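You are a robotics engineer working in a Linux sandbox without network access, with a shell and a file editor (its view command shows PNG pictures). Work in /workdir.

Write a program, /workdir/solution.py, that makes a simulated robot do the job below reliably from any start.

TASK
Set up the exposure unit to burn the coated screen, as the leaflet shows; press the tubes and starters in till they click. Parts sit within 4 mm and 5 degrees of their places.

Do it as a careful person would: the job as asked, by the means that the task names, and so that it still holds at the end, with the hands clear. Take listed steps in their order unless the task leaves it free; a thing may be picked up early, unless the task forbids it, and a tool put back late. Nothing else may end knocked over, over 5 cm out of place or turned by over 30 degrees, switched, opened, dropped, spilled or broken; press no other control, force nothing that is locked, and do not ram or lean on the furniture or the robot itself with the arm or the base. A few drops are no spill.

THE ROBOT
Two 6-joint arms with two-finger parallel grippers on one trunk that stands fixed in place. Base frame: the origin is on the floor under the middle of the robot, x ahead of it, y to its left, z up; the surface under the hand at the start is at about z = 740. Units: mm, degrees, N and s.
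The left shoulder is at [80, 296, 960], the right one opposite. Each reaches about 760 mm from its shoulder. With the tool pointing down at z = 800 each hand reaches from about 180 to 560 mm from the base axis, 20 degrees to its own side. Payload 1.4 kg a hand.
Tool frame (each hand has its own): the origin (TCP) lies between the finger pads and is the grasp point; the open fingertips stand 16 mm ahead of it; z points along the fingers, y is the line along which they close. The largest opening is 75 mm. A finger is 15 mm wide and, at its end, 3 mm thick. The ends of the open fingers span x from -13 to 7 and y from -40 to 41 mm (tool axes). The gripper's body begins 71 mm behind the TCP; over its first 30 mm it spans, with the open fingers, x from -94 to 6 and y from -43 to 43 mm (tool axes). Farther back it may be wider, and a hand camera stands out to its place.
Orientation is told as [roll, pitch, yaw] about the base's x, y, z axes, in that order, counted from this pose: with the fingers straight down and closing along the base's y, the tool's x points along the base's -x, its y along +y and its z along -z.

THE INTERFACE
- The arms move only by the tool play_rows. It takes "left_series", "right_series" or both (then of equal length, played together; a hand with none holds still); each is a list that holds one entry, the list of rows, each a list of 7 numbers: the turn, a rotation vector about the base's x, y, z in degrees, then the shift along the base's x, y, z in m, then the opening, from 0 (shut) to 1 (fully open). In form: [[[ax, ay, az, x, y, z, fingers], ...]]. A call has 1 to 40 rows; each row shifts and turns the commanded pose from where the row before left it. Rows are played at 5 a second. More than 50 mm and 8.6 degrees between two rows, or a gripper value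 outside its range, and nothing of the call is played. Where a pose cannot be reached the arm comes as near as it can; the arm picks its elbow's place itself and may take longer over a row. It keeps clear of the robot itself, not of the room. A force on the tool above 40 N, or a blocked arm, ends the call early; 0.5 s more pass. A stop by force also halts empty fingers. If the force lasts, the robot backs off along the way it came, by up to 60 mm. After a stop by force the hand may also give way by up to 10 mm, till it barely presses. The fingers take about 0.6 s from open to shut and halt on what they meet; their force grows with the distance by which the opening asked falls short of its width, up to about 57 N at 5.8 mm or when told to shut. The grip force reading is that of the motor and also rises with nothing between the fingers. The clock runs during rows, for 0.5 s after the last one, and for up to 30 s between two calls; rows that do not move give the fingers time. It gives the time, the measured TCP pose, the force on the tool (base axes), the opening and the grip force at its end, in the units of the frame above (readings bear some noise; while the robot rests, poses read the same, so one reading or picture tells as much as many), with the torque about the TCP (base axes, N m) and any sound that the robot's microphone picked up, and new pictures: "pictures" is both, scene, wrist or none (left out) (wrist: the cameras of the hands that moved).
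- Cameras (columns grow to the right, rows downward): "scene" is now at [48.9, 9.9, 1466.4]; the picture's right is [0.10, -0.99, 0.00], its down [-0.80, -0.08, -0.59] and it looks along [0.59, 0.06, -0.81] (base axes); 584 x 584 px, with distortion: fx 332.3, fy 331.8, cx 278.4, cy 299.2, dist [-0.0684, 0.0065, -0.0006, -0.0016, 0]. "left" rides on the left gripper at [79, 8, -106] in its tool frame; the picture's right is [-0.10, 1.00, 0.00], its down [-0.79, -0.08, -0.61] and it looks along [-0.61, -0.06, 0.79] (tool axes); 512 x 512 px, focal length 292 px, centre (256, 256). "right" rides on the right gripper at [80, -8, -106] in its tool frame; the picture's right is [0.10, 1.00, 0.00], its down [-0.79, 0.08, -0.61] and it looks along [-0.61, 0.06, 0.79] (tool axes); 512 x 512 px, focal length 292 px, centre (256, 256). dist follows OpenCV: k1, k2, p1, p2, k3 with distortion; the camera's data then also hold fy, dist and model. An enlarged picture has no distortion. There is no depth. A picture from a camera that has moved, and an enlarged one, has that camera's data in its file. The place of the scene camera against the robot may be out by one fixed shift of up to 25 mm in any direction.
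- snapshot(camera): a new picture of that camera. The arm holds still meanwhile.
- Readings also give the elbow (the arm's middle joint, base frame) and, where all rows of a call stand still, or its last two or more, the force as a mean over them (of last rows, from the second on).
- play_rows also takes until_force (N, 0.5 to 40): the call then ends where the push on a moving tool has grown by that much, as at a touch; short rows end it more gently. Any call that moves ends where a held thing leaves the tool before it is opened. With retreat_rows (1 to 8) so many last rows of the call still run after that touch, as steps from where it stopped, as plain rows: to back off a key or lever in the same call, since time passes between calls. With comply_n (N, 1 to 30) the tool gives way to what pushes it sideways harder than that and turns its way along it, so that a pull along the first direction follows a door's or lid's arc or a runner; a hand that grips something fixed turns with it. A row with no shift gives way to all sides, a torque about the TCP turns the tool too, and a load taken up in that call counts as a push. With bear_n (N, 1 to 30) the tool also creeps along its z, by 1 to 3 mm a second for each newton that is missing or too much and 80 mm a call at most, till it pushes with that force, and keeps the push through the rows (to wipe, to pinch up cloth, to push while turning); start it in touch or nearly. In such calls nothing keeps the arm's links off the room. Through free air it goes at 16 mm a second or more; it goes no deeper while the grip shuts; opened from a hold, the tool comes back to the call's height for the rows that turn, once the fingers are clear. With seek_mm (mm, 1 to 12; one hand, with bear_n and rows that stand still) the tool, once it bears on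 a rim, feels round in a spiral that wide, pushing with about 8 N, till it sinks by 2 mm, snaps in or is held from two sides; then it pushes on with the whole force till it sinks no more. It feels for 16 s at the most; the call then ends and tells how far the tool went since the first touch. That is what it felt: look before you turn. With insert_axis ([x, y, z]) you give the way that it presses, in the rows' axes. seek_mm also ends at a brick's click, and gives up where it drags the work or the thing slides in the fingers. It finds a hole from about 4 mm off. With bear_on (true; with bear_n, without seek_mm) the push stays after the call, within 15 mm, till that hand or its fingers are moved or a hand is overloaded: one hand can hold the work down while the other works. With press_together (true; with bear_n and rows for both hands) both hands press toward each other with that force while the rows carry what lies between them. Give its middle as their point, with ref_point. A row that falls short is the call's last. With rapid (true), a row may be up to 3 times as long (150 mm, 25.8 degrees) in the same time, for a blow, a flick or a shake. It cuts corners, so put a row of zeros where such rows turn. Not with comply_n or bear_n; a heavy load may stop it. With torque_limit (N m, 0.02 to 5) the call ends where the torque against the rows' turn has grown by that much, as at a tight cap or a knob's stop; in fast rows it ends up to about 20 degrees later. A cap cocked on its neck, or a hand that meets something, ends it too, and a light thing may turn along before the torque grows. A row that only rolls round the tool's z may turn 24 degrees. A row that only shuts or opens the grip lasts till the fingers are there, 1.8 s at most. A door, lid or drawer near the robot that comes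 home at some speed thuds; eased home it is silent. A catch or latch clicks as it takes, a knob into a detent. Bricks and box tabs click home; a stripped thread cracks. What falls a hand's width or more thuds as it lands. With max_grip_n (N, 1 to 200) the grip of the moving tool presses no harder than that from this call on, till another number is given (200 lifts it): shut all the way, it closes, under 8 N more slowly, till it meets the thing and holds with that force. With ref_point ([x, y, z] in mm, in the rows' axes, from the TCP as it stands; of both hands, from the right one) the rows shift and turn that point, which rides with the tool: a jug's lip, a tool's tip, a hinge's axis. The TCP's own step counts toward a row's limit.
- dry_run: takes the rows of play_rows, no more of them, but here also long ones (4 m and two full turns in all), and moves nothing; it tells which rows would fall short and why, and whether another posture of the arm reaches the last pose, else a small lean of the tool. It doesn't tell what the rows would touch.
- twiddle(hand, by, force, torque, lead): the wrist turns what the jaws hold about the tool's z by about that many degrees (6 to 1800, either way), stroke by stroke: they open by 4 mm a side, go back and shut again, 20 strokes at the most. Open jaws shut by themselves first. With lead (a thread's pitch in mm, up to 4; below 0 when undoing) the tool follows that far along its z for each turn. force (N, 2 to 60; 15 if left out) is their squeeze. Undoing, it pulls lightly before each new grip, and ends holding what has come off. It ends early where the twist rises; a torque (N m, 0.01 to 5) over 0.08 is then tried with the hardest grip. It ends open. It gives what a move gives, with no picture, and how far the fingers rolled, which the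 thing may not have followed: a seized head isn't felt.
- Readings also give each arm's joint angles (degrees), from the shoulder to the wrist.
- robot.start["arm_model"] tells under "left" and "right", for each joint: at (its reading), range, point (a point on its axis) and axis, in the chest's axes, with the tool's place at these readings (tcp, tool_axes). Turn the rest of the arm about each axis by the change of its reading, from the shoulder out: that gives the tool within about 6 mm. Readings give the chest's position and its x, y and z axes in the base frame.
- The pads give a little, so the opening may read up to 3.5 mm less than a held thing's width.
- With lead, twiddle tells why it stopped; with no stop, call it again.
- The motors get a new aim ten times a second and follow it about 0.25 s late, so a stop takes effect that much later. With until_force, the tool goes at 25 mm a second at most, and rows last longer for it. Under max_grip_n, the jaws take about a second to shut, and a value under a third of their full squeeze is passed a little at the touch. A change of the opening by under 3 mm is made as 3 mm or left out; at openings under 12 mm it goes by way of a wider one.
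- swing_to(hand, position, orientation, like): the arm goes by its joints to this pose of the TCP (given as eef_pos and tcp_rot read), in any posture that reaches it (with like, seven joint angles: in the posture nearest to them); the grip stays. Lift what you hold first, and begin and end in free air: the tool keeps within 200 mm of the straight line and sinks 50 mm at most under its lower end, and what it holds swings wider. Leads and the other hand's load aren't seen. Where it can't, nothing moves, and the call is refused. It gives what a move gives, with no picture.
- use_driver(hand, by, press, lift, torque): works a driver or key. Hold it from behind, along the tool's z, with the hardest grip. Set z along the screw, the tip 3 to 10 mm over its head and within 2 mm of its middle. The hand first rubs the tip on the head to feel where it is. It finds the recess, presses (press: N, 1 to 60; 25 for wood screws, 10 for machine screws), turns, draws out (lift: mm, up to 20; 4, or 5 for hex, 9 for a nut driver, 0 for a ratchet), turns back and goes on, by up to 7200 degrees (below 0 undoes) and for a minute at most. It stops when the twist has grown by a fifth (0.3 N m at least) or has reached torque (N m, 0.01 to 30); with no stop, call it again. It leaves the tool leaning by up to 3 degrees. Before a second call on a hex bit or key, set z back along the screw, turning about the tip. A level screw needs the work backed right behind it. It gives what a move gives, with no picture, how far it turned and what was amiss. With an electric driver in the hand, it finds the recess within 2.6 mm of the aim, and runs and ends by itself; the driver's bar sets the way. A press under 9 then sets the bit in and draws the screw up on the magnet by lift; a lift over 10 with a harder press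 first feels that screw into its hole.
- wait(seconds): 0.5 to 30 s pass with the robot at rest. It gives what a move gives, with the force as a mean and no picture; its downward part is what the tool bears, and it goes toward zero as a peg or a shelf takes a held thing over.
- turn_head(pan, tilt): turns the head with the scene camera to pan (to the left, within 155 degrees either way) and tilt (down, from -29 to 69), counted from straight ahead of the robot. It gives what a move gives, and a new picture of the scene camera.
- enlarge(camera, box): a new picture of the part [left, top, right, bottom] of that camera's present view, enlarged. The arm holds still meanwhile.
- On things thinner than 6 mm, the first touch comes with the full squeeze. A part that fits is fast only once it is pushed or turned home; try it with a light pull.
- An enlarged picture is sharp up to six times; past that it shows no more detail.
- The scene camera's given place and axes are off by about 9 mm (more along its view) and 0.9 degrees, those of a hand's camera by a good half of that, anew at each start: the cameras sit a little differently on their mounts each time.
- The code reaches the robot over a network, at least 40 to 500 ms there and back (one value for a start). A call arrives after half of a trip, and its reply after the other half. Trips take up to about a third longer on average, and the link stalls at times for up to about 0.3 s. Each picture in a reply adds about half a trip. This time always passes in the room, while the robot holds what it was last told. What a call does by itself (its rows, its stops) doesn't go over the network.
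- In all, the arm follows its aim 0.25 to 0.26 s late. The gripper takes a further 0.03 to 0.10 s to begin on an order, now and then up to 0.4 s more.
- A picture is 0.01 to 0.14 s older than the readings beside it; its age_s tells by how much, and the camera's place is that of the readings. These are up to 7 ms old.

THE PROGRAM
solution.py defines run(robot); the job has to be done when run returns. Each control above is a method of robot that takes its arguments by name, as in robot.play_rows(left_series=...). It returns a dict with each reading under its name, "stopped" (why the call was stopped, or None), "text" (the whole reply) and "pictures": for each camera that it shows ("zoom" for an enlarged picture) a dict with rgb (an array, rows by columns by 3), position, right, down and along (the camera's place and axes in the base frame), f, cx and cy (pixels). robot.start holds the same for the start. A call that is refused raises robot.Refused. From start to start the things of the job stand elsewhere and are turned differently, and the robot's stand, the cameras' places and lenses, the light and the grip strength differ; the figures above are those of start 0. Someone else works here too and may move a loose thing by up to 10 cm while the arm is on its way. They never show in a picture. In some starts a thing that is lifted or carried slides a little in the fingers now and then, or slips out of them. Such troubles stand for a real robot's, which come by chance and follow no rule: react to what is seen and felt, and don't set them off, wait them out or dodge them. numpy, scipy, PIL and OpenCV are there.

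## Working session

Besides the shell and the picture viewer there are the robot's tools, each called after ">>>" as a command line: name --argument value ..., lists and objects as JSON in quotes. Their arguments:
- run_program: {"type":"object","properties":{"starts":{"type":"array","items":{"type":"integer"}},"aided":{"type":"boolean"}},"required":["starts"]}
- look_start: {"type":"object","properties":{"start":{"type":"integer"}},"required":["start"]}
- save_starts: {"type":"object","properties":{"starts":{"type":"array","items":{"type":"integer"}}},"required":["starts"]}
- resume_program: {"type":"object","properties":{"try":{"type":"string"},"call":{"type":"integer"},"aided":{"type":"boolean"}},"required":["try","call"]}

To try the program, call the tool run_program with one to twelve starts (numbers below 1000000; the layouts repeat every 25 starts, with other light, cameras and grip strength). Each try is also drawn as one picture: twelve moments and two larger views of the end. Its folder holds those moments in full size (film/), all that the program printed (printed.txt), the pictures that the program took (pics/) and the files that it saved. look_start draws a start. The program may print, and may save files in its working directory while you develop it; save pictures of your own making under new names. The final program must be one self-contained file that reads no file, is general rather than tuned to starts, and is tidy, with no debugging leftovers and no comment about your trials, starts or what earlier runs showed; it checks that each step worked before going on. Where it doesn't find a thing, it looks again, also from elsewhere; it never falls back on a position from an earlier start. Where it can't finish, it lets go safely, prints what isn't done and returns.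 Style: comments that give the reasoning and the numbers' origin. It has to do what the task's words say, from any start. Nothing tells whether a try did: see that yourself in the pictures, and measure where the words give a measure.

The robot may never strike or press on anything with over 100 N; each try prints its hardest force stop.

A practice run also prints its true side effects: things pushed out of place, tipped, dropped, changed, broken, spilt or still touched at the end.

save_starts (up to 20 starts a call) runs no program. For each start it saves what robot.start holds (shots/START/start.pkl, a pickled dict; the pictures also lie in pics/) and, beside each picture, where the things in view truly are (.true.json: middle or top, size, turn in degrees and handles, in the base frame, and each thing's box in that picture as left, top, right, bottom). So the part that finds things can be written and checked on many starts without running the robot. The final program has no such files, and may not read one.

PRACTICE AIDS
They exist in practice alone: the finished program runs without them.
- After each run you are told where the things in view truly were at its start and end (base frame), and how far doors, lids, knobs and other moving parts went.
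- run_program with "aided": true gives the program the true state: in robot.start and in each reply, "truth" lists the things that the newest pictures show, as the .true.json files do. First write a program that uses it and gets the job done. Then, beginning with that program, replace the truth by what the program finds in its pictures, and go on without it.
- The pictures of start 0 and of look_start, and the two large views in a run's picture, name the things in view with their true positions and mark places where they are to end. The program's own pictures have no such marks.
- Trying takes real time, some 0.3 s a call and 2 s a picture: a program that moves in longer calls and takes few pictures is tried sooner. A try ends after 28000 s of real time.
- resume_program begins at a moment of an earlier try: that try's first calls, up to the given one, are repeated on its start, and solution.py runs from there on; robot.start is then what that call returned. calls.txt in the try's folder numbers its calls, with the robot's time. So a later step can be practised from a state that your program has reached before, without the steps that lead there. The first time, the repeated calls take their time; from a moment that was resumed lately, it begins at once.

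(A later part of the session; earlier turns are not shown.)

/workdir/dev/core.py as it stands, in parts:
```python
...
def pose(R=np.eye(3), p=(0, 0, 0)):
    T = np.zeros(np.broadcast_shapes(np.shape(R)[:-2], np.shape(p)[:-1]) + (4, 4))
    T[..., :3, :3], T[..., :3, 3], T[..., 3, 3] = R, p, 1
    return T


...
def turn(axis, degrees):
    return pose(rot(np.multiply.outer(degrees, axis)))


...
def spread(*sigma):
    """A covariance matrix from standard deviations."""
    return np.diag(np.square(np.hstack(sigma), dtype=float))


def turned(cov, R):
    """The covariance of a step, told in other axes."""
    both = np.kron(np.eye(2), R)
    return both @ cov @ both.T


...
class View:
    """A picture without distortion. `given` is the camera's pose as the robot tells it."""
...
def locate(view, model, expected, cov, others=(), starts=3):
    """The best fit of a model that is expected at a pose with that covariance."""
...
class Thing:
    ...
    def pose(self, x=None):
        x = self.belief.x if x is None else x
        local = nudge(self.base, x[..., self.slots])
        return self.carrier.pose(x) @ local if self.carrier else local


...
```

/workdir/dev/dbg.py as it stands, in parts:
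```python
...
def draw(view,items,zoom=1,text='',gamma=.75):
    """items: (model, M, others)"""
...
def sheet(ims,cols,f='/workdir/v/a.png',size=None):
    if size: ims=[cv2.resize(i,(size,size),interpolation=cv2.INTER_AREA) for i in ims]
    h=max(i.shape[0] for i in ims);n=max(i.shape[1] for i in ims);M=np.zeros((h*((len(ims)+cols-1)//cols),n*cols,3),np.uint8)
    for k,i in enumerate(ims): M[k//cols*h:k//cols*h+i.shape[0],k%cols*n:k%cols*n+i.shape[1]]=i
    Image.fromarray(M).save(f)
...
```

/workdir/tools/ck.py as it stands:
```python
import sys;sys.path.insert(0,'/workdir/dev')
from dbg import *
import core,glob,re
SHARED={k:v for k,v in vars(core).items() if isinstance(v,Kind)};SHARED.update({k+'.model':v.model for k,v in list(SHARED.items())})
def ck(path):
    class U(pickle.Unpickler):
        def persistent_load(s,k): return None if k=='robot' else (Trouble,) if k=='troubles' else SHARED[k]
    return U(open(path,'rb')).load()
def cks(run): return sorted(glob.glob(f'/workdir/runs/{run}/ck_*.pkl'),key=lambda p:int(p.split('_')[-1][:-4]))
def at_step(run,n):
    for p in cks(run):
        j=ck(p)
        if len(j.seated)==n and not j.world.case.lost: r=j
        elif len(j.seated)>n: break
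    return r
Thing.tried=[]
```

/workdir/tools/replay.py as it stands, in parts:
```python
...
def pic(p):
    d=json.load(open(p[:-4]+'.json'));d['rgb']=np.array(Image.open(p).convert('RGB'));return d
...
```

```bash
cd /workdir && grep -n "c42[0-9] \|c43[0-3] " runs/062_start65/log.txt | cut -c1-330; grep -n "^>> carry\|^!!" runs/062_start65/log.txt | cut -c1-120 | head -40
```

```text
896:    r c420 t821 at [530.5 -35.  783.1] lag [-59.2 -38.9 -80.5] [-0.   7.6  3.4  5.3 -2.8  0.4] sp34 F [ 0. -0. 20.] w 19.7
898:    r c421 t822 at [531.3 -35.  783.7] lag [-55.6 -36.  -76.3] [ 0.   7.   3.5  4.8 -2.7  0.3] sp34 F [ 3.  1. 18.] w 19.7
899:    r c422 t824 at [529.3 -36.4 780.8] lag [-72.  -46.5 -92. ] [ 0.   8.9  4.1  6.2 -3.4  0.2] sp35 F [-4. -0. 22.] w 19.7
901:    r c423 t825 at [531.1 -34.7 783.3] lag [-55.4 -36.3 -75.8] [ 0.   6.9  3.6  4.7 -2.7  0.1] sp34 F [ 2.  1. 19.] w 19.7
902:    r c424 t826 at [528.5 -36.9 779. ] lag [ -85.7  -55.2 -103. ] [ 0.1 10.2  4.9  7.2 -4.1  0.1] sp35 F [ 2.  2. 27.] w 19.7
904:    r c425 t827 at [531.2 -36.2 783.2] lag [-55.7 -34.8 -75.6] [ 0.2  7.3  2.6  5.5 -2.8  0.2] sp36 F [-3. -0. 19.] w 19.7
905:    r c426 t829 at [532.8 -33.5 786.6] lag [-104.8  -68.1 -122.4] [ 0.1 12.6  5.4  9.4 -5.1  0.2] sp35 F [-2. -0.  3.] w 19.7 heard: snap stopped in row 1 (right hand): the arm was blocked; the commanded pose is now the measured one
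907:    r c427 t830 at [532.9 -33.4 786.5] lag [0.4 0.7 0.3] [ 0.1  0.4 -0.9  0.7  0.   0.2] sp35 F [-3. -2.  3.] w 19.7
911:    r c428 t831 at [533.1 -33.9 786.3] lag [ 0.  -1.4 -2.1] [-0.2  0.2  0.   0.   0.1  0.1] sp35 F [-1. -0.  4.] w 19.7
913:>> let_go . c428 16:57:35
914:    r c429 t833 at [533.4 -33.8 787.4] lag [-0.3 -1.5 -3.2] [-0.1  0.3  0.1 -0.1  0.1  0.1] sp35 F [2. 2. 0.] w 30.8
915:    r c430 t834 at [528.3 -37.4 789.3] lag [ 3.9 -2.5 15.2] [-0.3 -1.6 -0.3  0.9 -0.3 -0.2] sp35 F [ 4.  2. -1.] w 30.8
917:    r c431 t836 at [521.7 -49.6 815.2] lag [ 8.8  3.4 18.7] [-0.1 -1.1 -1.9  0.5  0.1 -0.1] sp36 F [ 3.  2. -0.] w 30.8
918:    r c432 t837 at [521.6 -49.5 814.8] lag [ 8.9  3.3 19.1] [-0.1 -1.3 -1.6  0.3  0.1 -0.1] sp35 F [-0.  0. -2.] w 30.8
919:    r c433 t838 at [530.9 -45.8 834.1] lag [-0.4 -0.4 -0.2] [-0.1 -0.3  0.7 -0.4  0.3  0.2] sp32 F [ 1. -0. -1.] w 30.8
926:>> advance 0 c433 16:57:40
927:>> overviews c433 16:57:40
929:>> carry Leg(left 13.7 last=False lean 40) case c433 16:57:41
930:>> grip Leg(left 13.7 last=False lean 40) c433 16:57:41
135:>> carry Leg(right 4.7 last=True lean 20) case c91 16:48:40
218:>> carry Leg(right 7.6 last=True lean 30) case c125 16:49:38
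289:>> carry Leg(right 17.8 last=True lean 40) case c152 16:50:15
362:>> carry Leg(right 10.3 last=False lean 55) case c181 16:51:01
414:>> carry Leg(right 1.1 last=True lean 10) case c203 16:51:34
489:>> carry Leg(right 16.9 last=False lean 10) case c233 16:52:18
547:>> carry Leg(right 10.6 last=False lean 40) case c256 16:52:50
602:>> carry Leg(right 1.6 last=True lean 15) case c278 16:53:18
690:>> carry Leg(right 18.5 last=False lean 10) case c320 16:54:39
694:!! grip Trouble('the starter is not where it was') 
695:!! carry Trouble('the starter is not where it was') 
696:!! advance Trouble('the starter is not where it was') 
731:>> carry Leg(right 21.0 last=False lean 0) case c347 16:55:27
782:>> carry Leg(right 12.7 last=False lean 40) case c368 16:55:55
839:>> carry Leg(right 3.5 last=True lean 25) case c391 16:56:29
929:>> carry Leg(left 13.7 last=False lean 40) case c433 16:57:41
962:!! lower Trouble('the glass has slid too far in the fingers') 
963:!! carry Trouble('the glass has slid too far in the fingers') 
964:!! advance Trouble('the glass has slid too far in the fingers') 
998:>> carry Leg(left 16.6 last=False lean 40) case c464 16:58:36
1054:>> carry Leg(left 4.5 last=True lean 30) case c488 16:59:14
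1159:>> carry Leg(right 27.1 last=False lean 40) glass c536 17:00:26
1211:>> carry Leg(right 11.1 last=True lean 30) glass c558 17:01:02
1282:>> carry Leg(left 1.7 last=True lean 10) glass c586 17:02:06
1286:!! grip Blocked('the right arm fell short') 
1287:!! carry Blocked('the right arm fell short') 
1288:!! advance Blocked('the right arm fell short') 
1301:!! inspect Blocked('the right arm fell short') 
1304:!! inspect Blocked('the right arm fell short') 
1308:>> carry Leg(left 2.3 last=True lean 10) glass c594 17:02:26
1312:!! grip Blocked('the right arm fell short') 
1313:!! carry Blocked('the right arm fell short') 
1314:!! advance Blocked('the right arm fell short') 
1327:!! inspect Blocked('the right arm fell short') 
1478:!! advance Trouble('the glass that was in the hand cannot be found') 
1608:!! advance Trouble('the glass that was in the hand cannot be found') 
1738:!! advance Trouble('the glass that was in the hand cannot be found') 
```

```bash
cd /workdir && cat runs/061_start70/printed.txt; grep -n "" runs/061_start70/calls.txt | tail -120 | cut -c1-150; ls runs/061_start70 runs/061_start70/pics | tail -60 | tr '\n' ' '
```

```text
Trying again: the weight is not where it was
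Trying again: the weight is not where it was
Trying again: the weight is not where it was
Trying again: the weight is not where it was
Trying again: the weight is not where it was
Trying again: the left arm fell short
Trying again: the weight is not where it was
Trying again: the weight is not where it was
Giving up: it went wrong too often
Not put in: weight
474:474 702.1 s play_rows
475:475 703.1 s play_rows
476:476 704.0 s play_rows
477:477 704.1 s snapshot
478:478 706.1 s play_rows
479:479 711.3 s play_rows
480:480 717.0 s play_rows
481:481 717.1 s enlarge
482:482 718.3 s play_rows
483:483 718.3 s enlarge
484:484 719.8 s play_rows
485:485 720.6 s play_rows
486:486 721.6 s play_rows
487:487 723.0 s play_rows
488:488 727.4 s play_rows
489:489 727.4 s enlarge
490:490 729.3 s play_rows
491:491 733.9 s play_rows
492:492 738.3 s play_rows
493:493 738.3 s enlarge
494:494 742.9 s play_rows
495:495 747.5 s play_rows
496:496 747.6 s enlarge
497:497 749.3 s play_rows
498:498 756.5 s play_rows
499:499 756.5 s enlarge
500:500 758.1 s play_rows
501:501 759.1 s play_rows
502:502 760.1 s play_rows
503:503 761.5 s play_rows
504:504 767.5 s play_rows
505:505 767.5 s enlarge
506:506 772.6 s play_rows
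507:507 777.0 s play_rows
508:508 777.1 s enlarge
509:509 781.6 s play_rows
510:510 786.2 s play_rows
511:511 786.3 s enlarge
512:512 787.9 s play_rows
513:513 791.7 s play_rows
514:514 791.8 s enlarge
515:515 793.4 s play_rows
516:516 794.2 s play_rows
517:517 795.2 s play_rows
518:518 796.6 s play_rows
519:519 800.9 s play_rows
520:520 801.0 s enlarge
521:521 806.1 s play_rows
522:522 810.5 s play_rows
523:523 810.6 s enlarge
524:524 815.1 s play_rows
525:525 819.7 s play_rows
526:526 819.8 s enlarge
527:527 821.4 s play_rows
528:528 828.6 s play_rows
529:529 828.7 s enlarge
530:530 830.2 s play_rows
531:531 831.0 s play_rows
532:532 832.0 s play_rows
533:533 833.4 s play_rows
534:534 840.2 s play_rows
535:535 840.2 s enlarge
536:536 845.3 s play_rows
537:537 849.7 s play_rows
538:538 849.8 s enlarge
539:539 854.4 s play_rows
540:540 859.0 s play_rows
541:541 859.0 s enlarge
542:542 862.1 s play_rows
543:543 866.5 s play_rows
544:544 873.0 s play_rows
545:545 873.1 s enlarge
546:546 874.7 s play_rows
547:547 875.7 s play_rows
548:548 876.4 s play_rows
549:549 883.1 s play_rows
550:550 883.8 s play_rows
551:551 884.6 s play_rows
552:552 889.0 s play_rows
553:553 889.1 s enlarge
554:554 891.0 s play_rows
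555:555 895.4 s play_rows
556:556 899.8 s play_rows
557:557 899.8 s enlarge
558:558 904.4 s play_rows
559:559 909.0 s play_rows
560:560 909.1 s enlarge
561:561 912.1 s play_rows
562:562 918.5 s play_rows
563:563 918.5 s enlarge
564:564 920.1 s play_rows
565:565 920.9 s play_rows
566:566 921.9 s play_rows
567:567 923.3 s play_rows
568:568 929.3 s play_rows
569:569 929.3 s enlarge
570:570 934.4 s play_rows
571:571 938.8 s play_rows
572:572 938.9 s enlarge
573:573 943.5 s play_rows
574:574 948.0 s play_rows
575:575 948.1 s enlarge
576:576 951.3 s play_rows
577:577 954.3 s play_rows
578:578 954.4 s enlarge
579:579 955.6 s play_rows
580:580 955.7 s enlarge
581:581 957.2 s play_rows
582:582 958.2 s play_rows
583:583 959.2 s play_rows
584:584 960.6 s play_rows
585:585 965.0 s play_rows
586:586 965.0 s enlarge
587:587 970.1 s play_rows
588:588 974.5 s play_rows
589:589 974.6 s enlarge
590:590 979.2 s play_rows
591:591 983.8 s play_rows
592:592 983.9 s enlarge
593:593 988.6 s play_rows
526_zoom.json 526_zoom.png 528_zoom.json 528_zoom.png 534_zoom.json 534_zoom.png 539_zoom.json 539_zoom.png 542_zoom.json 542_zoom.png 545_zoom.json 545_zoom.png 551_zoom.json 551_zoom.png 555_zoom.json 555_zoom.png 558_zoom.json 558_zoom.png 561_zoom.json 561_zoom.png 567_zoom.json 567_zoom.png 570_zoom.json 570_zoom.png 574_zoom.json 574_zoom.png 577_zoom.json 577_zoom.png 583_zoom.json 583_zoom.png 586_zoom.json 586_zoom.png 590_zoom.json 590_zoom.png 594_zoom.json 594_zoom.png 602_zoom.json 602_zoom.png 606_zoom.json 606_zoom.png 610_zoom.json 610_zoom.png 613_zoom.json 613_zoom.png 619_zoom.json 619_zoom.png 622_zoom.json 622_zoom.png 625_zoom.json 625_zoom.png 629_zoom.json 629_zoom.png 631_zoom.json 631_zoom.png 637_zoom.json 637_zoom.png 640_zoom.json 640_zoom.png 643_zoom.json 643_zoom.png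 
```

```bash
cd /workdir && ls runs/061_start70/pics/*.png | xargs -n1 basename | tail -56 | tr '\n' ' '; cat tools/replay.py | head -40; cat tools/mont.py; python tools/mont.py v/a.png 8 0.45 $(ls runs/061_start70/pics/*.png | tail -48)
```

```text
386_zoom.png 397_zoom.png 402_zoom.png 404_zoom.png 411_zoom.png 415_zoom.png 417_zoom.png 428_zoom.png 432_zoom.png 434_zoom.png 442_zoom.png 444_zoom.png 446_zoom.png 458_zoom.png 462_zoom.png 464_zoom.png 471_zoom.png 473_right.png 475_right.png 494_right.png 498_zoom.png 500_zoom.png 507_zoom.png 510_left.png 512_left.png 522_left.png 526_zoom.png 528_zoom.png 534_zoom.png 539_zoom.png 542_zoom.png 545_zoom.png 551_zoom.png 555_zoom.png 558_zoom.png 561_zoom.png 567_zoom.png 570_zoom.png 574_zoom.png 577_zoom.png 583_zoom.png 586_zoom.png 590_zoom.png 594_zoom.png 602_zoom.png 606_zoom.png 610_zoom.png 613_zoom.png 619_zoom.png 622_zoom.png 625_zoom.png 629_zoom.png 631_zoom.png 637_zoom.png 640_zoom.png 643_zoom.png """replay the pictures of a run's first survey offline"""
import sys;sys.path.insert(0,'/workdir/tools')
from ck import *
def pic(p):
    d=json.load(open(p[:-4]+'.json'));d['rgb']=np.array(Image.open(p).convert('RGB'));return d
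def pics(run): return [(int(p.split('/')[-1][:3]),p.split('_')[-1][:-4],p) for p in sorted(glob.glob(f'/workdir/runs/{run}/pics/*.png'))]
import sys
from PIL import Image
def mont(files,out,cols=2,scale=1.0):
    ims=[Image.open(f).convert('RGB') for f in files]
    ims=[i.resize((int(i.width*scale),int(i.height*scale)),Image.LANCZOS) for i in ims]
    w=max(i.width for i in ims);h=max(i.height for i in ims)
    rows=(len(ims)+cols-1)//cols
    M=Image.new('RGB',(w*cols,h*rows))
    for k,i in enumerate(ims): M.paste(i,((k%cols)*w,(k//cols)*h))
    M.save(out)
if __name__=='__main__':
    mont(sys.argv[4:],sys.argv[1],int(sys.argv[2]),float(sys.argv[3]))
```

View /workdir/v/a.png

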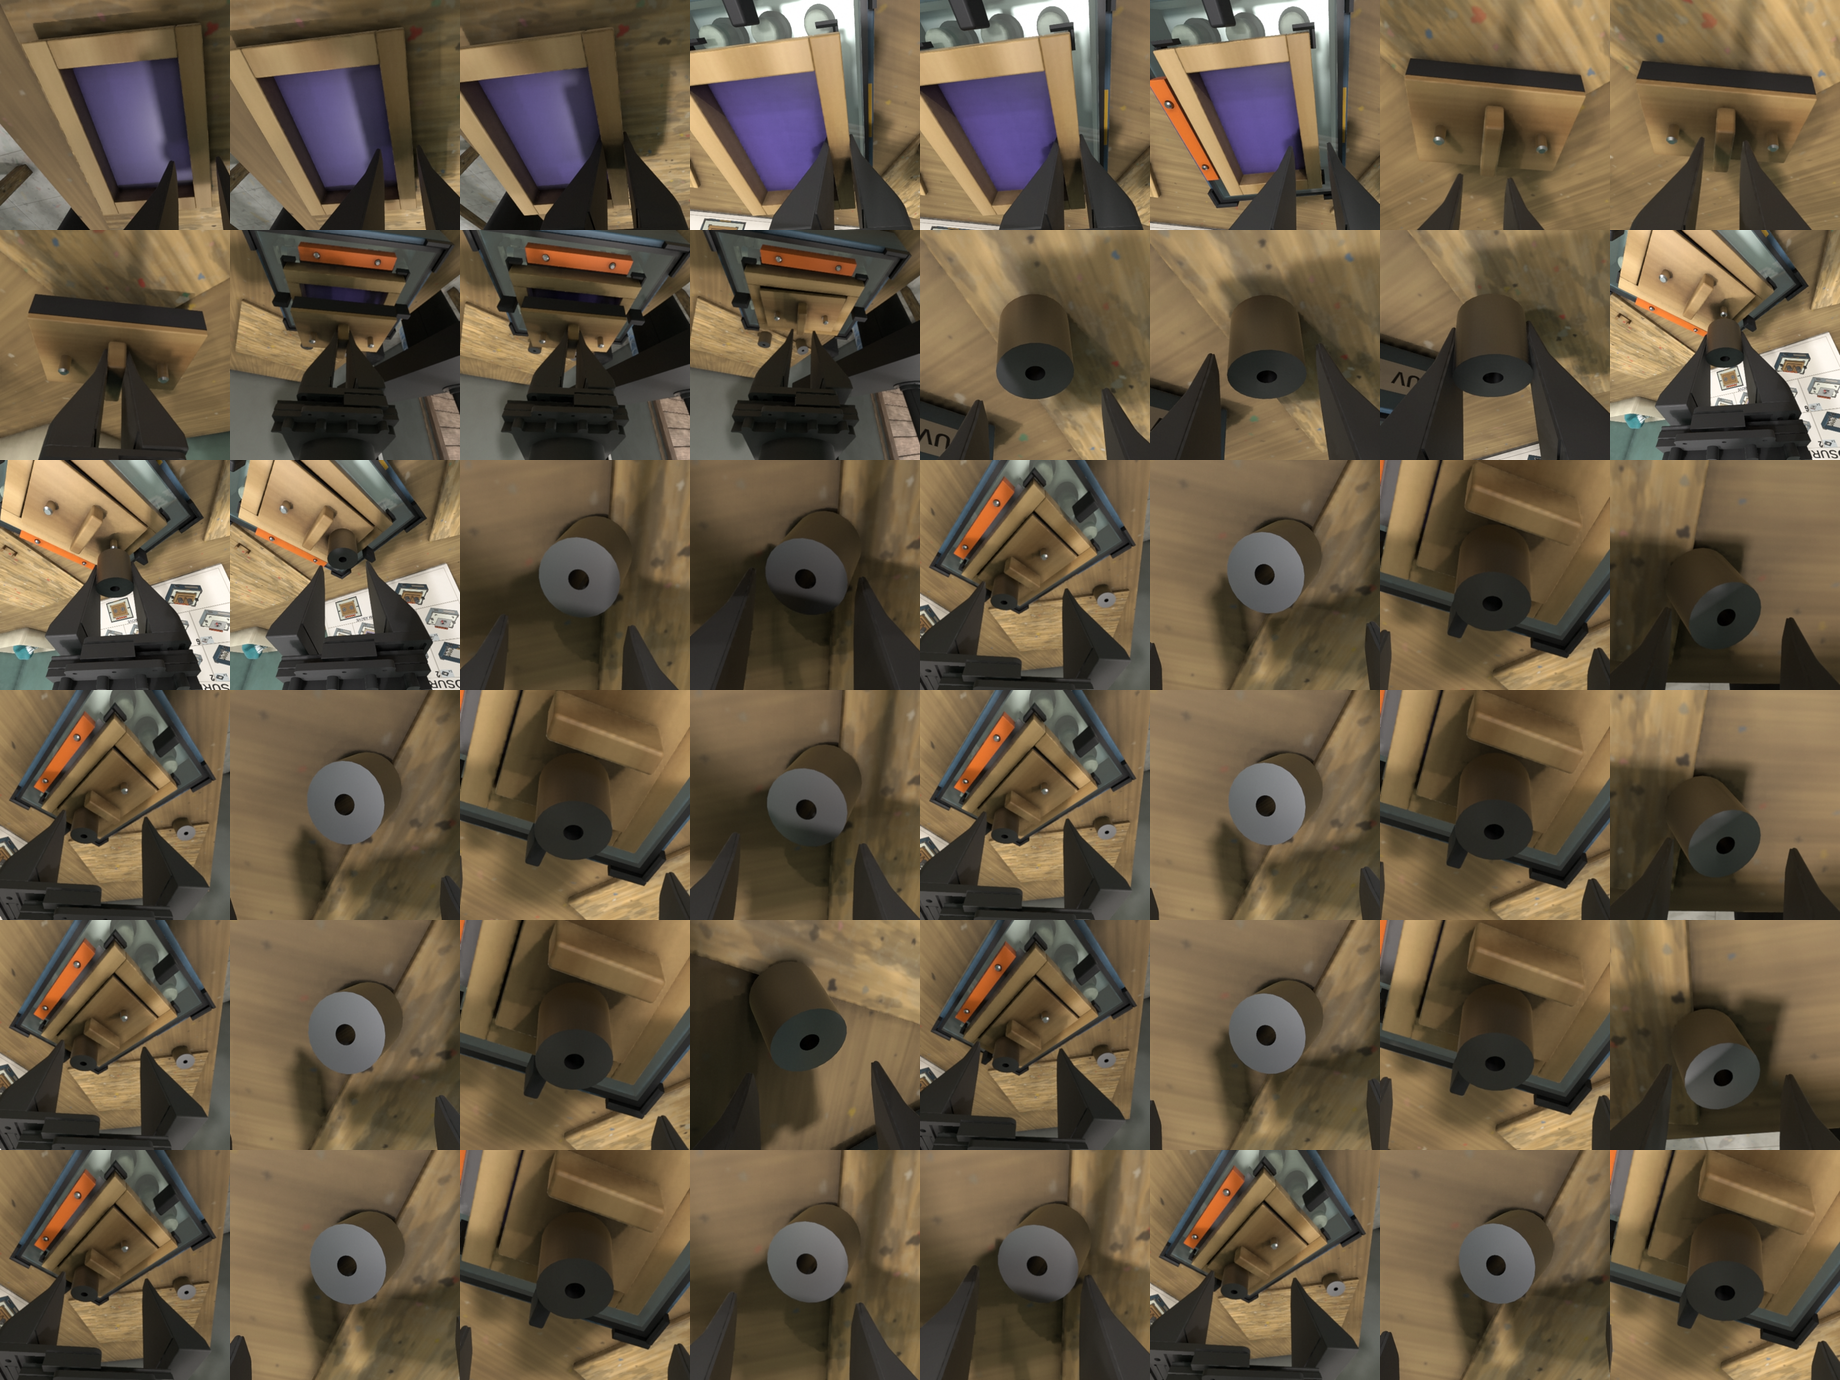

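```bash
cd /workdir && cat src/40_vision.py; cat tools/ck.py; sed -n 1,40p dev/dbg.py
```

```text
# ------------------------------------------------------------------------------------------------
# Vision: a model's pose in a camera's frame is found by laying its edges on those of the picture.
# ------------------------------------------------------------------------------------------------

def tone(rgb):
    """Log brightness, log red over green and log green over blue; 12 levels calm the dark pixels."""
    return np.log(np.asarray(rgb, np.float32) + 12) @ np.float32([[1 / 3, 1, 0], [1 / 3, -1, 1], [1 / 3, 0, -1]])


# For each pair of materials: the step of tone that their edge should show, in units of its spread.
# Where that is under 1.3 the step may have either sign, and any change of brightness will do.
_TONES = tone([colour for colour, _, _ in MATERIALS.values()])
_VARIANCES = np.square([(brightness, .07 * hue, .1 * hue) for _, brightness, hue in MATERIALS.values()])
STEP_SPREAD = np.sqrt(_VARIANCES[:, None] + _VARIANCES[None])
STEP = (_TONES[:, None] - _TONES[None]) / STEP_SPREAD
CONTRAST = norm(STEP, axis=2)
SIGNED = CONTRAST > 1.3
DIRECTIONS = 24  # into which edges are sorted for the coarse search


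def sorted_direction(normals):
    return np.round(heading(normals) * DIRECTIONS / 360).astype(int) % DIRECTIONS


class View:
    """A picture without distortion. `given` is the camera's pose as the robot tells it."""

    def __init__(self, picture):
        self.rgb, self.f, self.size = picture['rgb'], picture['f'], np.array(picture['rgb'].shape[1::-1])
        self.centre = np.array([picture['cx'], picture['cy']]) - .5  # pixels' middles at whole numbers
        if 'dist' in picture:
            lens, ideal = (np.array([[self.f, 0, self.centre[0]], [0, fy, self.centre[1]], [0, 0, 1]])
                           for fy in (picture['fy'], self.f))
            self.rgb = cv2.undistort(self.rgb, lens, np.array(picture['dist'], float), None, ideal)
        self.smooth = cv2.GaussianBlur(self.rgb.astype(np.float32), (0, 0), .8)
        u, _, v = np.linalg.svd(np.c_[picture['right'], picture['down'], picture['along']])
        self.given = pose(u @ v, picture['position'])
        self.maps = {}

    def pixel(self, points):
        return self.centre + self.f * points[..., :2] / np.maximum(points[..., 2:], 1)

    def ray(self, pixels):
        return unit(np.c_[(pixels - self.centre) / self.f, np.ones(len(pixels))])

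    def linearise(self, M, points):
        """The pixels of a model's points at pose M, and how they move as M is nudged."""
        arms = points @ M[:3, :3].T
        seen = arms + M[:3, 3]
        moves = np.concatenate([np.broadcast_to(np.eye(3), (len(points), 3, 3)),
                                np.radians(1) * np.cross(np.eye(3), arms[:, None])], 1)
        slopes = (moves[..., :2] - moves[..., 2:] * (seen[:, :2] / seen[:, 2:])[:, None]) / seen[:, 2, None, None]
        return self.pixel(seen), self.f * slopes.transpose(0, 2, 1)

    def samples(self, model, M, others, spacing):
        """Points on the model's visible edges, some pixels apart, with what lies on either side."""
        eye = inv(M)[:3, 3]
        facing = np.einsum('ekj,ej->ek', model.normals, eye - model.edges[:, 0]) > 0
        crease = facing.all(1) & (model.normals.prod(1).sum(1) < .75)  # a gentler one does not show
        ends = apply(M, model.edges)
        edge = np.flatnonzero(((facing.sum(1) == 1) | crease) & (ends[..., 2].max(1) > 25))
        lengths = np.minimum(norm(np.diff(self.pixel(ends[edge]), axis=1)[:, 0], axis=1), 1500) / spacing
        counts = np.diff(np.floor(np.r_[0, np.cumsum(lengths)] + .5)).astype(int)
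        edge = np.repeat(edge, counts)
        part = (np.arange(len(edge)) - np.repeat(np.cumsum(counts) - counts, counts) + .5) / np.repeat(counts, counts)
        along = model.edges[edge, 1] - model.edges[edge, 0]
        points = model.edges[edge, 0] + along * part[:, None]
        seen = apply(M, points)
        pixels = self.pixel(seen)
        bodies = [(model, M), *others]
        keep = np.flatnonzero((seen[:, 2] > 25) & (pixels > 3).all(1) & (pixels < self.size - 4).all(1))
        keep = keep[cast(bodies, unit(seen[keep]))[0] > norm(seen[keep], axis=1) - .5]
        edge, along, points, pixels = edge[keep], along[keep], points[keep], pixels[keep]
        normals = unit(self.pixel(apply(M, points + .1 * unit(along))) - pixels + 1e-12)[:, ::-1] * (-1, 1)
        rays = self.ray(np.vstack([pixels + 1.5 * normals, pixels - 1.5 * normals]))
        _, body, stuff, faces = cast(bodies, rays)
        sights = rays @ self.given[:3, :3].T
        ground = self.given[:2, 3] + sights[:, :2] * (TABLE - self.given[2, 3]) / np.minimum(sights[:, 2:], -1e-6)
        stuff[(body < 0) & (np.abs(ground - (600, 0)) > (400, 750)).any(1)] = MATERIAL['room']
        # Bare metal looks brown where it mirrors the table, and grey where it mirrors the room.
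        rising = (rays - 2 * faces * (rays * faces).sum(1, keepdims=True)) @ self.given[2, :3] > -.1
        for brown, grey in (('mirror', 'steel'), ('cap', 'chrome')):
            stuff[(stuff == MATERIAL[brown]) & rising] = MATERIAL[grey]
        stuff, faces = stuff.reshape(2, -1), faces.reshape(2, -1, 3)
        own = (body == 0).reshape(2, -1).any(0)  # else the edge is that of something in front
        keep = own & ((stuff[0] != stuff[1]) | (faces.prod(0).sum(1) < .75))
        # A rounded edge shows a little inside the sharp one, and as a crease it is blurred.
        both, radius = model.normals[edge].sum(1), model.rounding[edge]
        outward = unit(np.cross(along, eye - points))
        outward *= np.sign((outward * both).sum(1, keepdims=True))
        points = points + radius[:, None] * (np.where(crease[edge, None], unit(both), outward) - both)
        weights = np.clip(CONTRAST[stuff[0], stuff[1]] / 3, .2, 1) * np.where(crease[edge] & (radius > 0), .5, 1)
        # Long edges of one direction must not outvote the few that fix a tube's place along itself.
        direction = sorted_direction(normals) % (DIRECTIONS // 2)
        weights *= np.minimum(1, .2 * keep.sum() / np.bincount(direction, keep)[direction].clip(1))
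        normals = normals * np.where(stuff[0] < stuff[1], -1, 1)[:, None]
        return points[keep], normals[keep], np.sort(stuff, 0)[::-1, keep], weights[keep]

    def peaks(self, pixels, normals, pairs, reach):
        """How well the picture's edges along each normal suit the pair of materials, and where they lie."""
        steps = np.arange(-reach - 3, reach + 4)
        lines = pixels[:, None] + steps[:, None] * normals[:, None]
        sideways = normals[:, None, ::-1] * (1.5, -1.5)
        colours = sum(cv2.remap(self.smooth, np.float32(lines + k * sideways), None, cv2.INTER_LINEAR,
                                borderMode=cv2.BORDER_REPLICATE) for k in (-1, 0, 1)) / 3
        slopes = norm(colours[:, 2:] - colours[:, :-2], axis=2)
        before, slope, after = slopes[:, 1:-3], slopes[:, 2:-2], slopes[:, 3:-1]
        peak = (slope >= before) & (slope > after)
        places = steps[3:-3] + peak * .5 * (before - after) / np.minimum(before - 2 * slope + after, -1e-6)
        strength = np.tanh(slope / (colours[:, 3:-3].mean(2) + 25) / .16)  # a step of a sixth is a clear edge
        tones, pairs = tone(colours), tuple(pairs)
        step = (tones[:, 5:-1] - tones[:, 1:-5]) / STEP_SPREAD[pairs][:, None]
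        alike = (step * STEP[pairs][:, None]).sum(2) / (norm(step, axis=2) * CONTRAST[pairs][:, None] + 1e-6)
        return peak * strength * np.where(SIGNED[pairs][:, None], np.clip((alike - .15) / .5, 0, 1), 1), places

    def response(self, scale, first, second, direction):
        """A shrunk map, 0 to 1, of the edges between two materials that run in one direction."""
        key = scale, first, second, direction
        if scale not in self.maps:
            tones = tone(cv2.resize(self.smooth, None, fx=1 / scale, fy=1 / scale, interpolation=cv2.INTER_AREA))
            self.maps[scale] = [cv2.Sobel(tones, -1, dx, 1 - dx) / 4 for dx in (1, 0)]
        pair = first, second
        if key[:3] not in self.maps:
            # Full marks go to 0.4 of the expected step, or to a change of brightness by a quarter.
            gauge = STEP[pair] / STEP_SPREAD[pair] / CONTRAST[pair] ** 2 / .4 if SIGNED[pair] else X / .25
            self.maps[key[:3]] = [slope @ np.float32(gauge) for slope in self.maps[scale]]
        if key not in self.maps:
            dx, dy = self.maps[key[:3]]
            c, s = np.float32([f(direction * 2 * np.pi / DIRECTIONS) for f in (np.cos, np.sin)])
            across = dx * c + dy * s
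            sharp = np.clip((across if SIGNED[pair] else np.abs(across)) - 1.2 * np.abs(dy * c - dx * s), 0, 1)
            self.maps[key] = .3 * sharp + .7 * cv2.blur(cv2.dilate(sharp, np.ones((3, 3), np.uint8)), (3, 3))
        return self.maps[key]


class Fit:
    """A pose M in the camera's frame; score is the share of the model's edges that the picture bears out.

    info and pull are the normal equations of the picture alone, for a step from M.
    """

    def __init__(self, M, score=0., count=0, info=None, pull=None):
        self.M, self.score, self.count, self.info, self.pull = M, score, count, info, pull


def search(view, model, M, root, others, tries=120):
    """Likely poses around M, best first; root @ root.T is the covariance of M.

    Shapes of the outline are drawn at random, and each is slid over the picture as a whole.
    """
    points, normals, pairs, weights = view.samples(model, M, others, 6)
    if len(points) < 12:
        return
    few = np.linspace(0, len(points) - 1, min(len(points), 220)).astype(int)
    points, normals, pairs, weights = points[few], normals[few], pairs[:, few], np.float32(weights[few])
    slopes = view.linearise(M, points)[1] @ root
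    slide = slopes.mean(0)
    cov = slide @ slide.T + np.eye(2) / 2
    gain = slide.T @ inv(cov)
    reshape = np.eye(6) - gain @ slide
    bend = np.sqrt((np.einsum('ni,nij->nj', normals, slopes @ reshape) ** 2).sum(1).mean())
    span = 2.7 * np.sqrt(cov.diagonal().max())
    scale = int(np.clip(np.ceil(max(span / 30, bend / 2.5)), 2, 6))
    r = int(min(span / scale + 1, 45))
    keys, which = np.unique(np.c_[pairs.T, sorted_direction(normals)], axis=0, return_inverse=True)
    maps = np.stack([view.response(scale, *key) for key in keys])
    border, last = 2 * r + 1, np.array(maps.shape[:0:-1])
    padded = np.pad(maps, ((0, 0), (border, border), (border, border)), constant_values=.25)
    windows = sliding_window_view(padded, (border, border), axis=(1, 2))
    slides = np.stack(np.meshgrid(*[np.arange(-r, r + 1) * scale] * 2), -1)
    unlikely = np.einsum('abi,ij,abj->ab', slides, inv(cov), slides)
    random, found = np.random.default_rng(0), []
    tries = int(np.clip(tries * (bend / scale / 2) ** 2, 4, tries))
    for k in range(tries * 3 // 2):
        z = reshape @ random.normal(size=6)
        z = 1.2 * z * (k > 0) if k < tries else found[k % 3][1] + .4 * z  # the last third polish the best
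        pixels = view.pixel(apply(nudge(M, root @ z), points))
        cells = np.clip(np.round((pixels + .5) / scale - .5).astype(int), -r - 1, last + r) + r + 1
        scores = np.tensordot(weights / weights.sum(), windows[which.ravel(), cells[:, 1], cells[:, 0]], 1)
        scores = scores - .006 * (unlikely + z @ z)
        best = np.unravel_index(scores.argmax(), scores.shape)
        found.append((scores[best], z, gain @ slides[best], pixels + slides[best]))
        found.sort(key=lambda entry: -entry[0])
    given = []
    for _, z, extra, pixels in found:
        if all(np.abs(pixels - other).max() > 3 * scale for other in given):
            given.append(pixels)
            z = z + extra
            for _ in range(2):
                now, slopes = view.linearise(nudge(M, root @ z), points)
                A = (slopes @ root).reshape(-1, 6)
                z = z + np.linalg.solve(A.T @ A + np.eye(6) * len(points) * .05, A.T @ (pixels - now).ravel())
            yield nudge(M, root @ z), scale


def refine(view, model, M, expected, root, others, reaches, spacing=5):
    """Pull the model's edges onto the picture's, looking so many pixels to either side."""
    for reach in reaches:
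        points, normals, pairs, weights = view.samples(model, M, others, spacing)
        if len(points) < 12:
            return Fit(M)
        start, rows = view.pixel(apply(M, points)), np.arange(len(points))
        strengths, places = view.peaks(start, normals, pairs, reach)
        for tolerance in np.geomspace(reach / 1.6, max(reach / 5, .7), 5):
            pixels, slopes = view.linearise(M, points)
            slopes = np.einsum('ni,nij->nj', normals, slopes)
            misses = places - ((pixels - start) * normals).sum(1)[:, None]
            likely = strengths * np.exp(-.5 * (misses / tolerance) ** 2)
            best = likely.argmax(1)
            trusted = slopes * (likely[rows, best] * weights / (2 * tolerance) ** 2)[:, None]
            info = trusted.T @ slopes
            pull = trusted.T @ misses[rows, best] + info @ gap(M, expected)
            M = nudge(expected, root @ np.linalg.solve(root.T @ info @ root + np.eye(6), root.T @ pull))
    score = (strengths * np.exp(-.5 * (misses / 1.2) ** 2)).max(1) @ weights / weights.sum()
    return Fit(M, score, len(points), info, pull - info @ gap(M, expected))


def locate(view, model, expected, cov, others=(), starts=3):
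    """The best fit of a model that is expected at a pose with that covariance."""
    root = np.linalg.cholesky(cov + 1e-6 * np.eye(6))
    fits = [refine(view, model, M, expected, root, others, (2 * scale + 1, 4), 7)
            for _, (M, scale) in zip(range(starts), search(view, model, expected, root, others))]
    best = max(fits, key=lambda fit: fit.score, default=Fit(expected))
    return refine(view, model, best.M, expected, root, others, (4, 3))
import sys;sys.path.insert(0,'/workdir/dev')
from dbg import *
import core,glob,re
SHARED={k:v for k,v in vars(core).items() if isinstance(v,Kind)};SHARED.update({k+'.model':v.model for k,v in list(SHARED.items())})
def ck(path):
    class U(pickle.Unpickler):
        def persistent_load(s,k): return None if k=='robot' else (Trouble,) if k=='troubles' else SHARED[k]
    return U(open(path,'rb')).load()
def cks(run): return sorted(glob.glob(f'/workdir/runs/{run}/ck_*.pkl'),key=lambda p:int(p.split('_')[-1][:-4]))
def at_step(run,n):
    for p in cks(run):
        j=ck(p)
        if len(j.seated)==n and not j.world.case.lost: r=j
        elif len(j.seated)>n: break
    return r
Thing.tried=[]
from core import *
import pickle,time,json
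from PIL import Image
np.set_printoptions(precision=2,suppress=True,linewidth=170)
def draw(view,items,zoom=1,text='',gamma=.75):
    """items: (model, M, others)"""
    im=cv2.resize((255*(view.rgb/255.)**gamma).astype(np.uint8),None,fx=zoom,fy=zoom,interpolation=cv2.INTER_CUBIC)
    for model,M,others in items:
        if not len(model.edges): continue
        P,n,pairs,w=view.samples(model,M,others,5)
        if not len(P): continue
        u=view.pixel(apply(M,P));s,pl=view.peaks(u,n,pairs,3);like=(s*np.exp(-.5*(pl/1.2)**2)).max(1)
        for q,l in zip(u,like): cv2.circle(im,tuple(int(x*16) for x in((q+.5)*zoom-.5)),16,(0,255,0) if l>.4 else (255,0,0),-1,shift=4)
    cv2.putText(im,text,(5,20),0,.6,(255,255,0),2)
    return im
def sheet(ims,cols,f='/workdir/v/a.png',size=None):
    if size: ims=[cv2.resize(i,(size,size),interpolation=cv2.INTER_AREA) for i in ims]
    h=max(i.shape[0] for i in ims);n=max(i.shape[1] for i in ims);M=np.zeros((h*((len(ims)+cols-1)//cols),n*cols,3),np.uint8)
    for k,i in enumerate(ims): M[k//cols*h:k//cols*h+i.shape[0],k%cols*n:k%cols*n+i.shape[1]]=i
    Image.fromarray(M).save(f)
def readpose(r,h): return pose(Rotation.from_euler('xyz',r[h+'_tcp_rot'],degrees=True).as_matrix()@DOWN[:3,:3],r[h+'_eef_pos'])
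STARTS=[0,1,2,3,4,5,7,8,11,12,13,14]
```

```bash
cd /workdir && cat > /tmp/d1.py <<'EOF'
import sys;sys.path.insert(0,'/workdir/tools')
from replay import *
ims=[]
for n in (526,528,539,545,555,561,577,594,613,629,631):
    v=View(pic(f'/workdir/runs/061_start70/pics/{n}_zoom.png'))
    ray=v.given[:3,:3]@v.ray(v.size[None]/2.)[0];p=v.given[:3,3]+ray*(763-v.given[2,3])/ray[2]
    fits=[]
    for tilt in [LEVEL,*turn(X,(-17,17)),*turn(Y,(-17,17))]:
        M=inv(v.given)@pose(p=p)@tilt
        fits.append(locate(v,WEIGHT.model,M,turned(spread(6,6,6,8,8,.1),v.given[:3,:3].T),(),6))
    f=max(fits,key=lambda f:f.score);T=v.given@f.M
    print(n,p.round(),[round(float(g.score),2) for g in fits],T[:3,3].round(1),T[:3,2].round(2),f.count,'dist',norm(f.M[:3,3]).round())
    ims.append(draw(v,[(WEIGHT.model,f.M,())],text='%d %.2f'%(n,f.score)))
sheet(ims,4,size=440)
EOF
python /tmp/d1.py
```

```text
526 [281. 119. 763.] [0.89, 0.4, 0.88, 0.54, 0.84] [280.3 125.9 756.3] [-0.05 -0.38  0.92] 227 dist 192.0
528 [285. 119. 763.] [0.88, 0.88, 0.89, 0.88, 0.89] [282.  125.6 757. ] [-0.05 -0.38  0.92] 229 dist 162.0
539 [288. 103. 763.] [0.91, 0.4, 0.9, 0.9, 0.9] [276.4 105.9 771.8] [-0.07 -0.28  0.96] 220 dist 196.0
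545 [284. 127. 763.] [0.85, 0.85, 0.85, 0.85, 0.84] [268.9 132.4 756.4] [-0.04 -0.39  0.92] 216 dist 191.0
555 [286. 101. 763.] [0.84, 0.49, 0.84, 0.81, 0.85] [276.9 104.5 771.7] [-0.07 -0.28  0.96] 221 dist 198.0
561 [283. 119. 763.] [0.86, 0.34, 0.86, 0.86, 0.87] [281.  125.3 756.5] [-0.05 -0.38  0.93] 229 dist 191.0
577 [283. 126. 763.] [0.86, 0.86, 0.85, 0.86, 0.86] [268.9 132.4 756.3] [-0.04 -0.4   0.92] 220 dist 194.0
594 [263.  97. 763.] [0.87, 0.86, 0.87, 0.86, 0.87] [257.7 104.5 760.2] [-0.03 -0.25  0.97] 229 dist 173.0
613 [285. 127. 763.] [0.9, 0.9, 0.9, 0.91, 0.9] [269.7 135.8 758. ] [-0.04 -0.4   0.92] 218 dist 191.0
629 [282. 119. 763.] [0.9, 0.43, 0.9, 0.58, 0.9] [279.3 125.6 756.3] [-0.05 -0.38  0.92] 228 dist 192.0
631 [282. 119. 763.] [0.87, 0.36, 0.87, 0.87, 0.87] [279.4 125.6 756.5] [-0.05 -0.38  0.92] 227 dist 170.0
```

View /workdir/v/a.png

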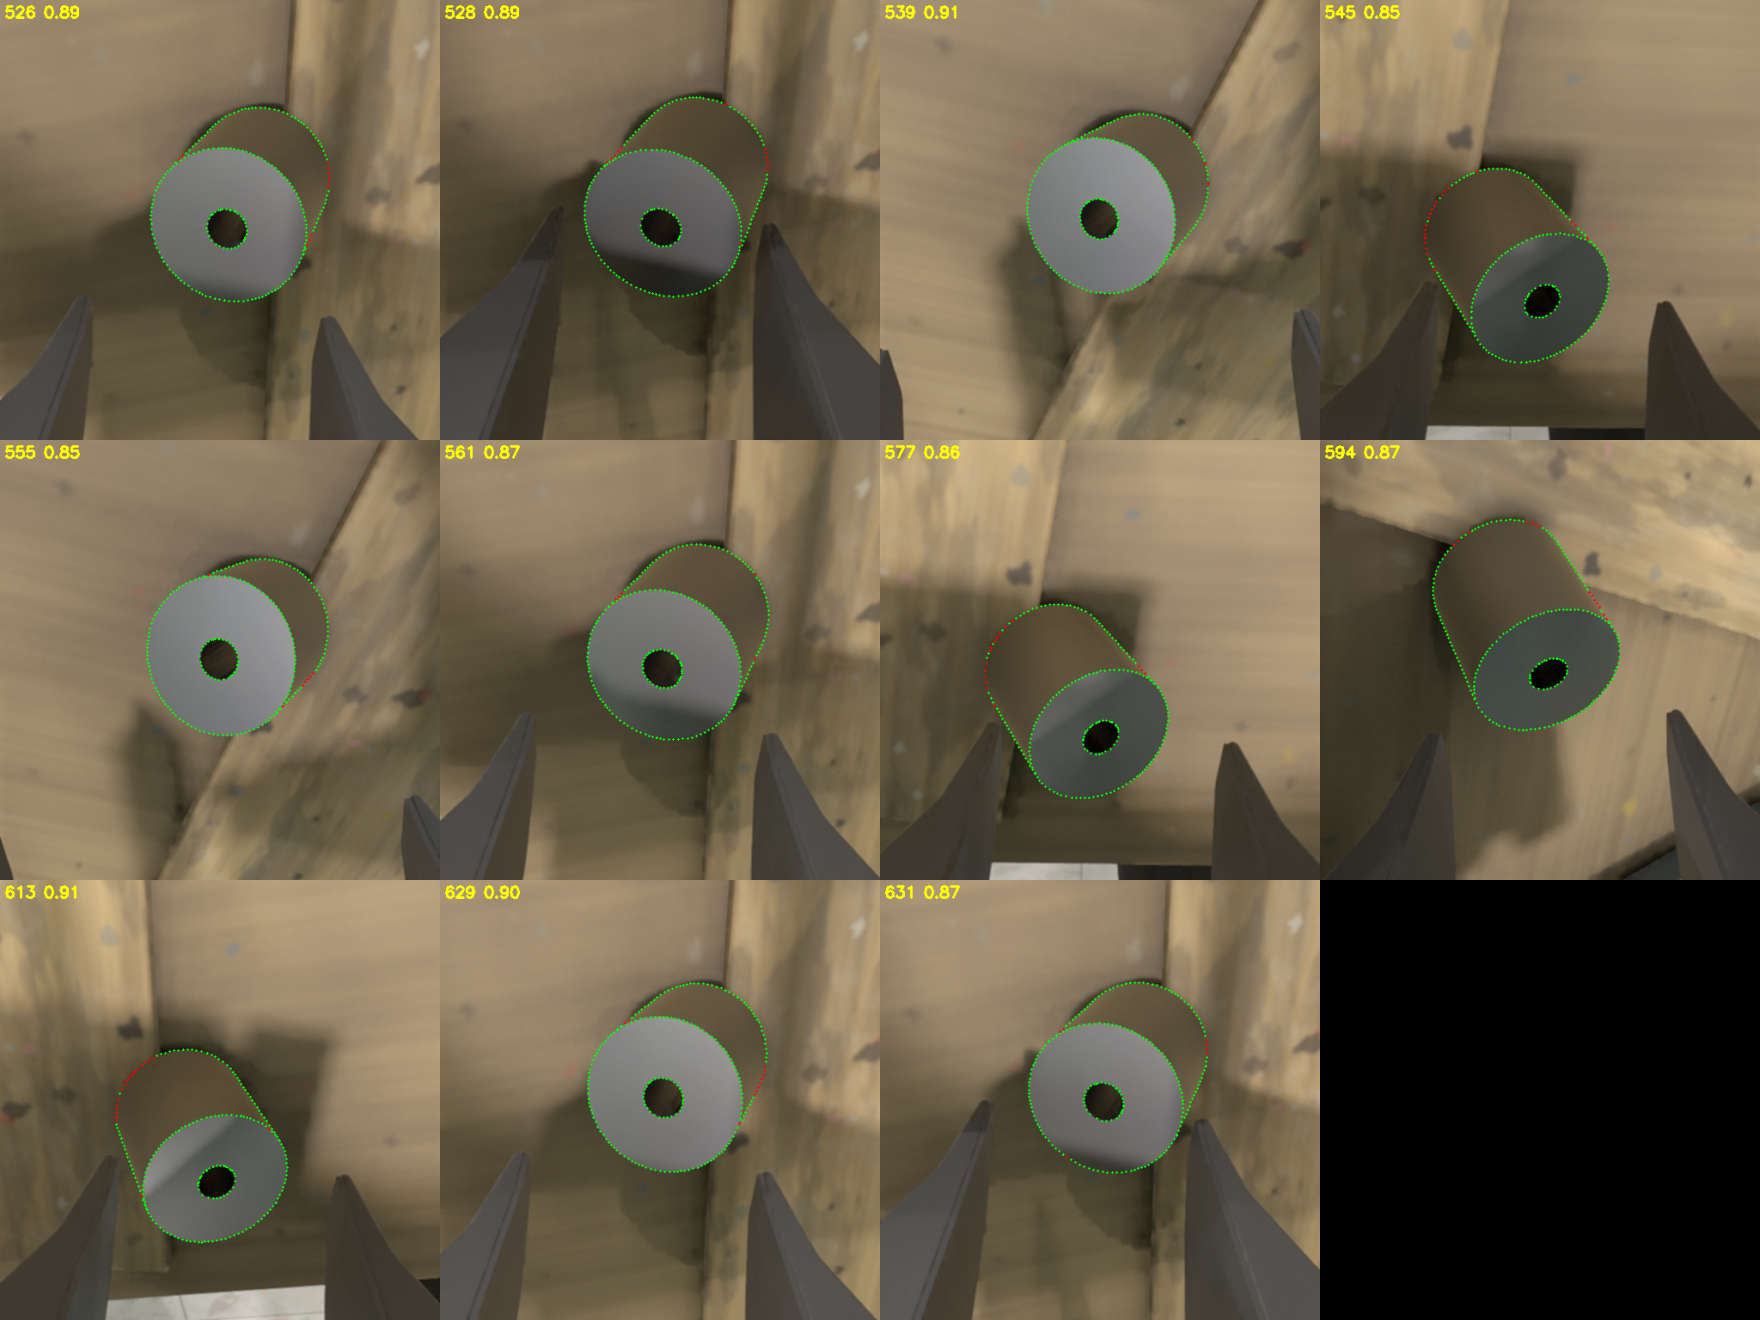

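```bash
cd /workdir && ls runs/061_start70/pics/*.png | xargs -n1 basename | head -60 | tr '\n' ' '; python tools/mont.py v/a.png 10 0.33 $(ls runs/061_start70/pics/*.png | head -50); cat tools/fake.py; cat runs/061_start70/pics/000_left.json | head -30
```

```text
000_left.png 000_right.png 000_scene.png 001_zoom.png 002_zoom.png 006_scene.png 007_zoom.png 008_zoom.png 009_zoom.png 010_zoom.png 011_zoom.png 012_zoom.png 013_zoom.png 014_zoom.png 015_zoom.png 017_zoom.png 019_zoom.png 020_zoom.png 021_zoom.png 023_zoom.png 024_zoom.png 025_zoom.png 026_zoom.png 027_zoom.png 028_zoom.png 029_zoom.png 031_zoom.png 032_zoom.png 033_zoom.png 034_zoom.png 035_zoom.png 038_left.png 041_zoom.png 045_zoom.png 048_zoom.png 052_zoom.png 055_zoom.png 059_zoom.png 062_zoom.png 066_zoom.png 068_zoom.png 071_zoom.png 073_zoom.png 076_zoom.png 078_zoom.png 081_zoom.png 083_zoom.png 087_zoom.png 089_zoom.png 097_zoom.png 099_right.png 102_right.png 122_zoom.png 124_zoom.png 131_zoom.png 134_right.png 136_right.png 158_zoom.png 160_zoom.png 167_zoom.png import sys;sys.path.insert(0,'/workdir/dev')
from dbg import *
import core
NAMES=dict(glass='plate',film='positive')
class Fake:
    def __init__(s,n):
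        s.start=pickle.load(open(f'/workdir/shots/{n}/start.pkl','rb'));s.L=pickle.load(open(f'/workdir/runs/008_start{n}/log.pkl','rb'))
        s.truth=pickle.load(open(f'/workdir/runs/008_start{n}/truth.pkl','rb'))+[t for t in json.load(open(f'/workdir/shots/{n}/pics/000_scene.true.json'))['things']]
def world(n):
    r=Fake(n);w=World(r)
    for a in w.arms: a.note(dict(r.L[0]['read'],text=''))
    V=[View(e['pic']) for e in r.L if e['name'] in('scene','tile')];w.head.given=V[0].given
    w.top=overhead(V,V[0].given,REGION);w.head.picture=lambda p,m:pick(r,w,p);w.truth=r.truth
    return w
def pick(r,w,p):
    c=p.mean(0)
    if np.ptp(p,axis=0).max()>290: return w.top
    e=min((e for e in r.L if e['name'].startswith('z_')),key=lambda e:norm(e['truth']['centre']-c))
    return View(e['pic']) if norm(e['truth']['centre']-c)<50 else w.top
{"position": [190.5, 52.5, 1082.3], "right": [0.0996, 0.995, -0.0065], "down": [0.7795, -0.074, 0.6219], "along": [0.6184, -0.067, -0.783], "f": 292.3, "cx": 256.0, "cy": 256.0, "age_s": 0.118}xargs: basename: terminated by signal 13
```

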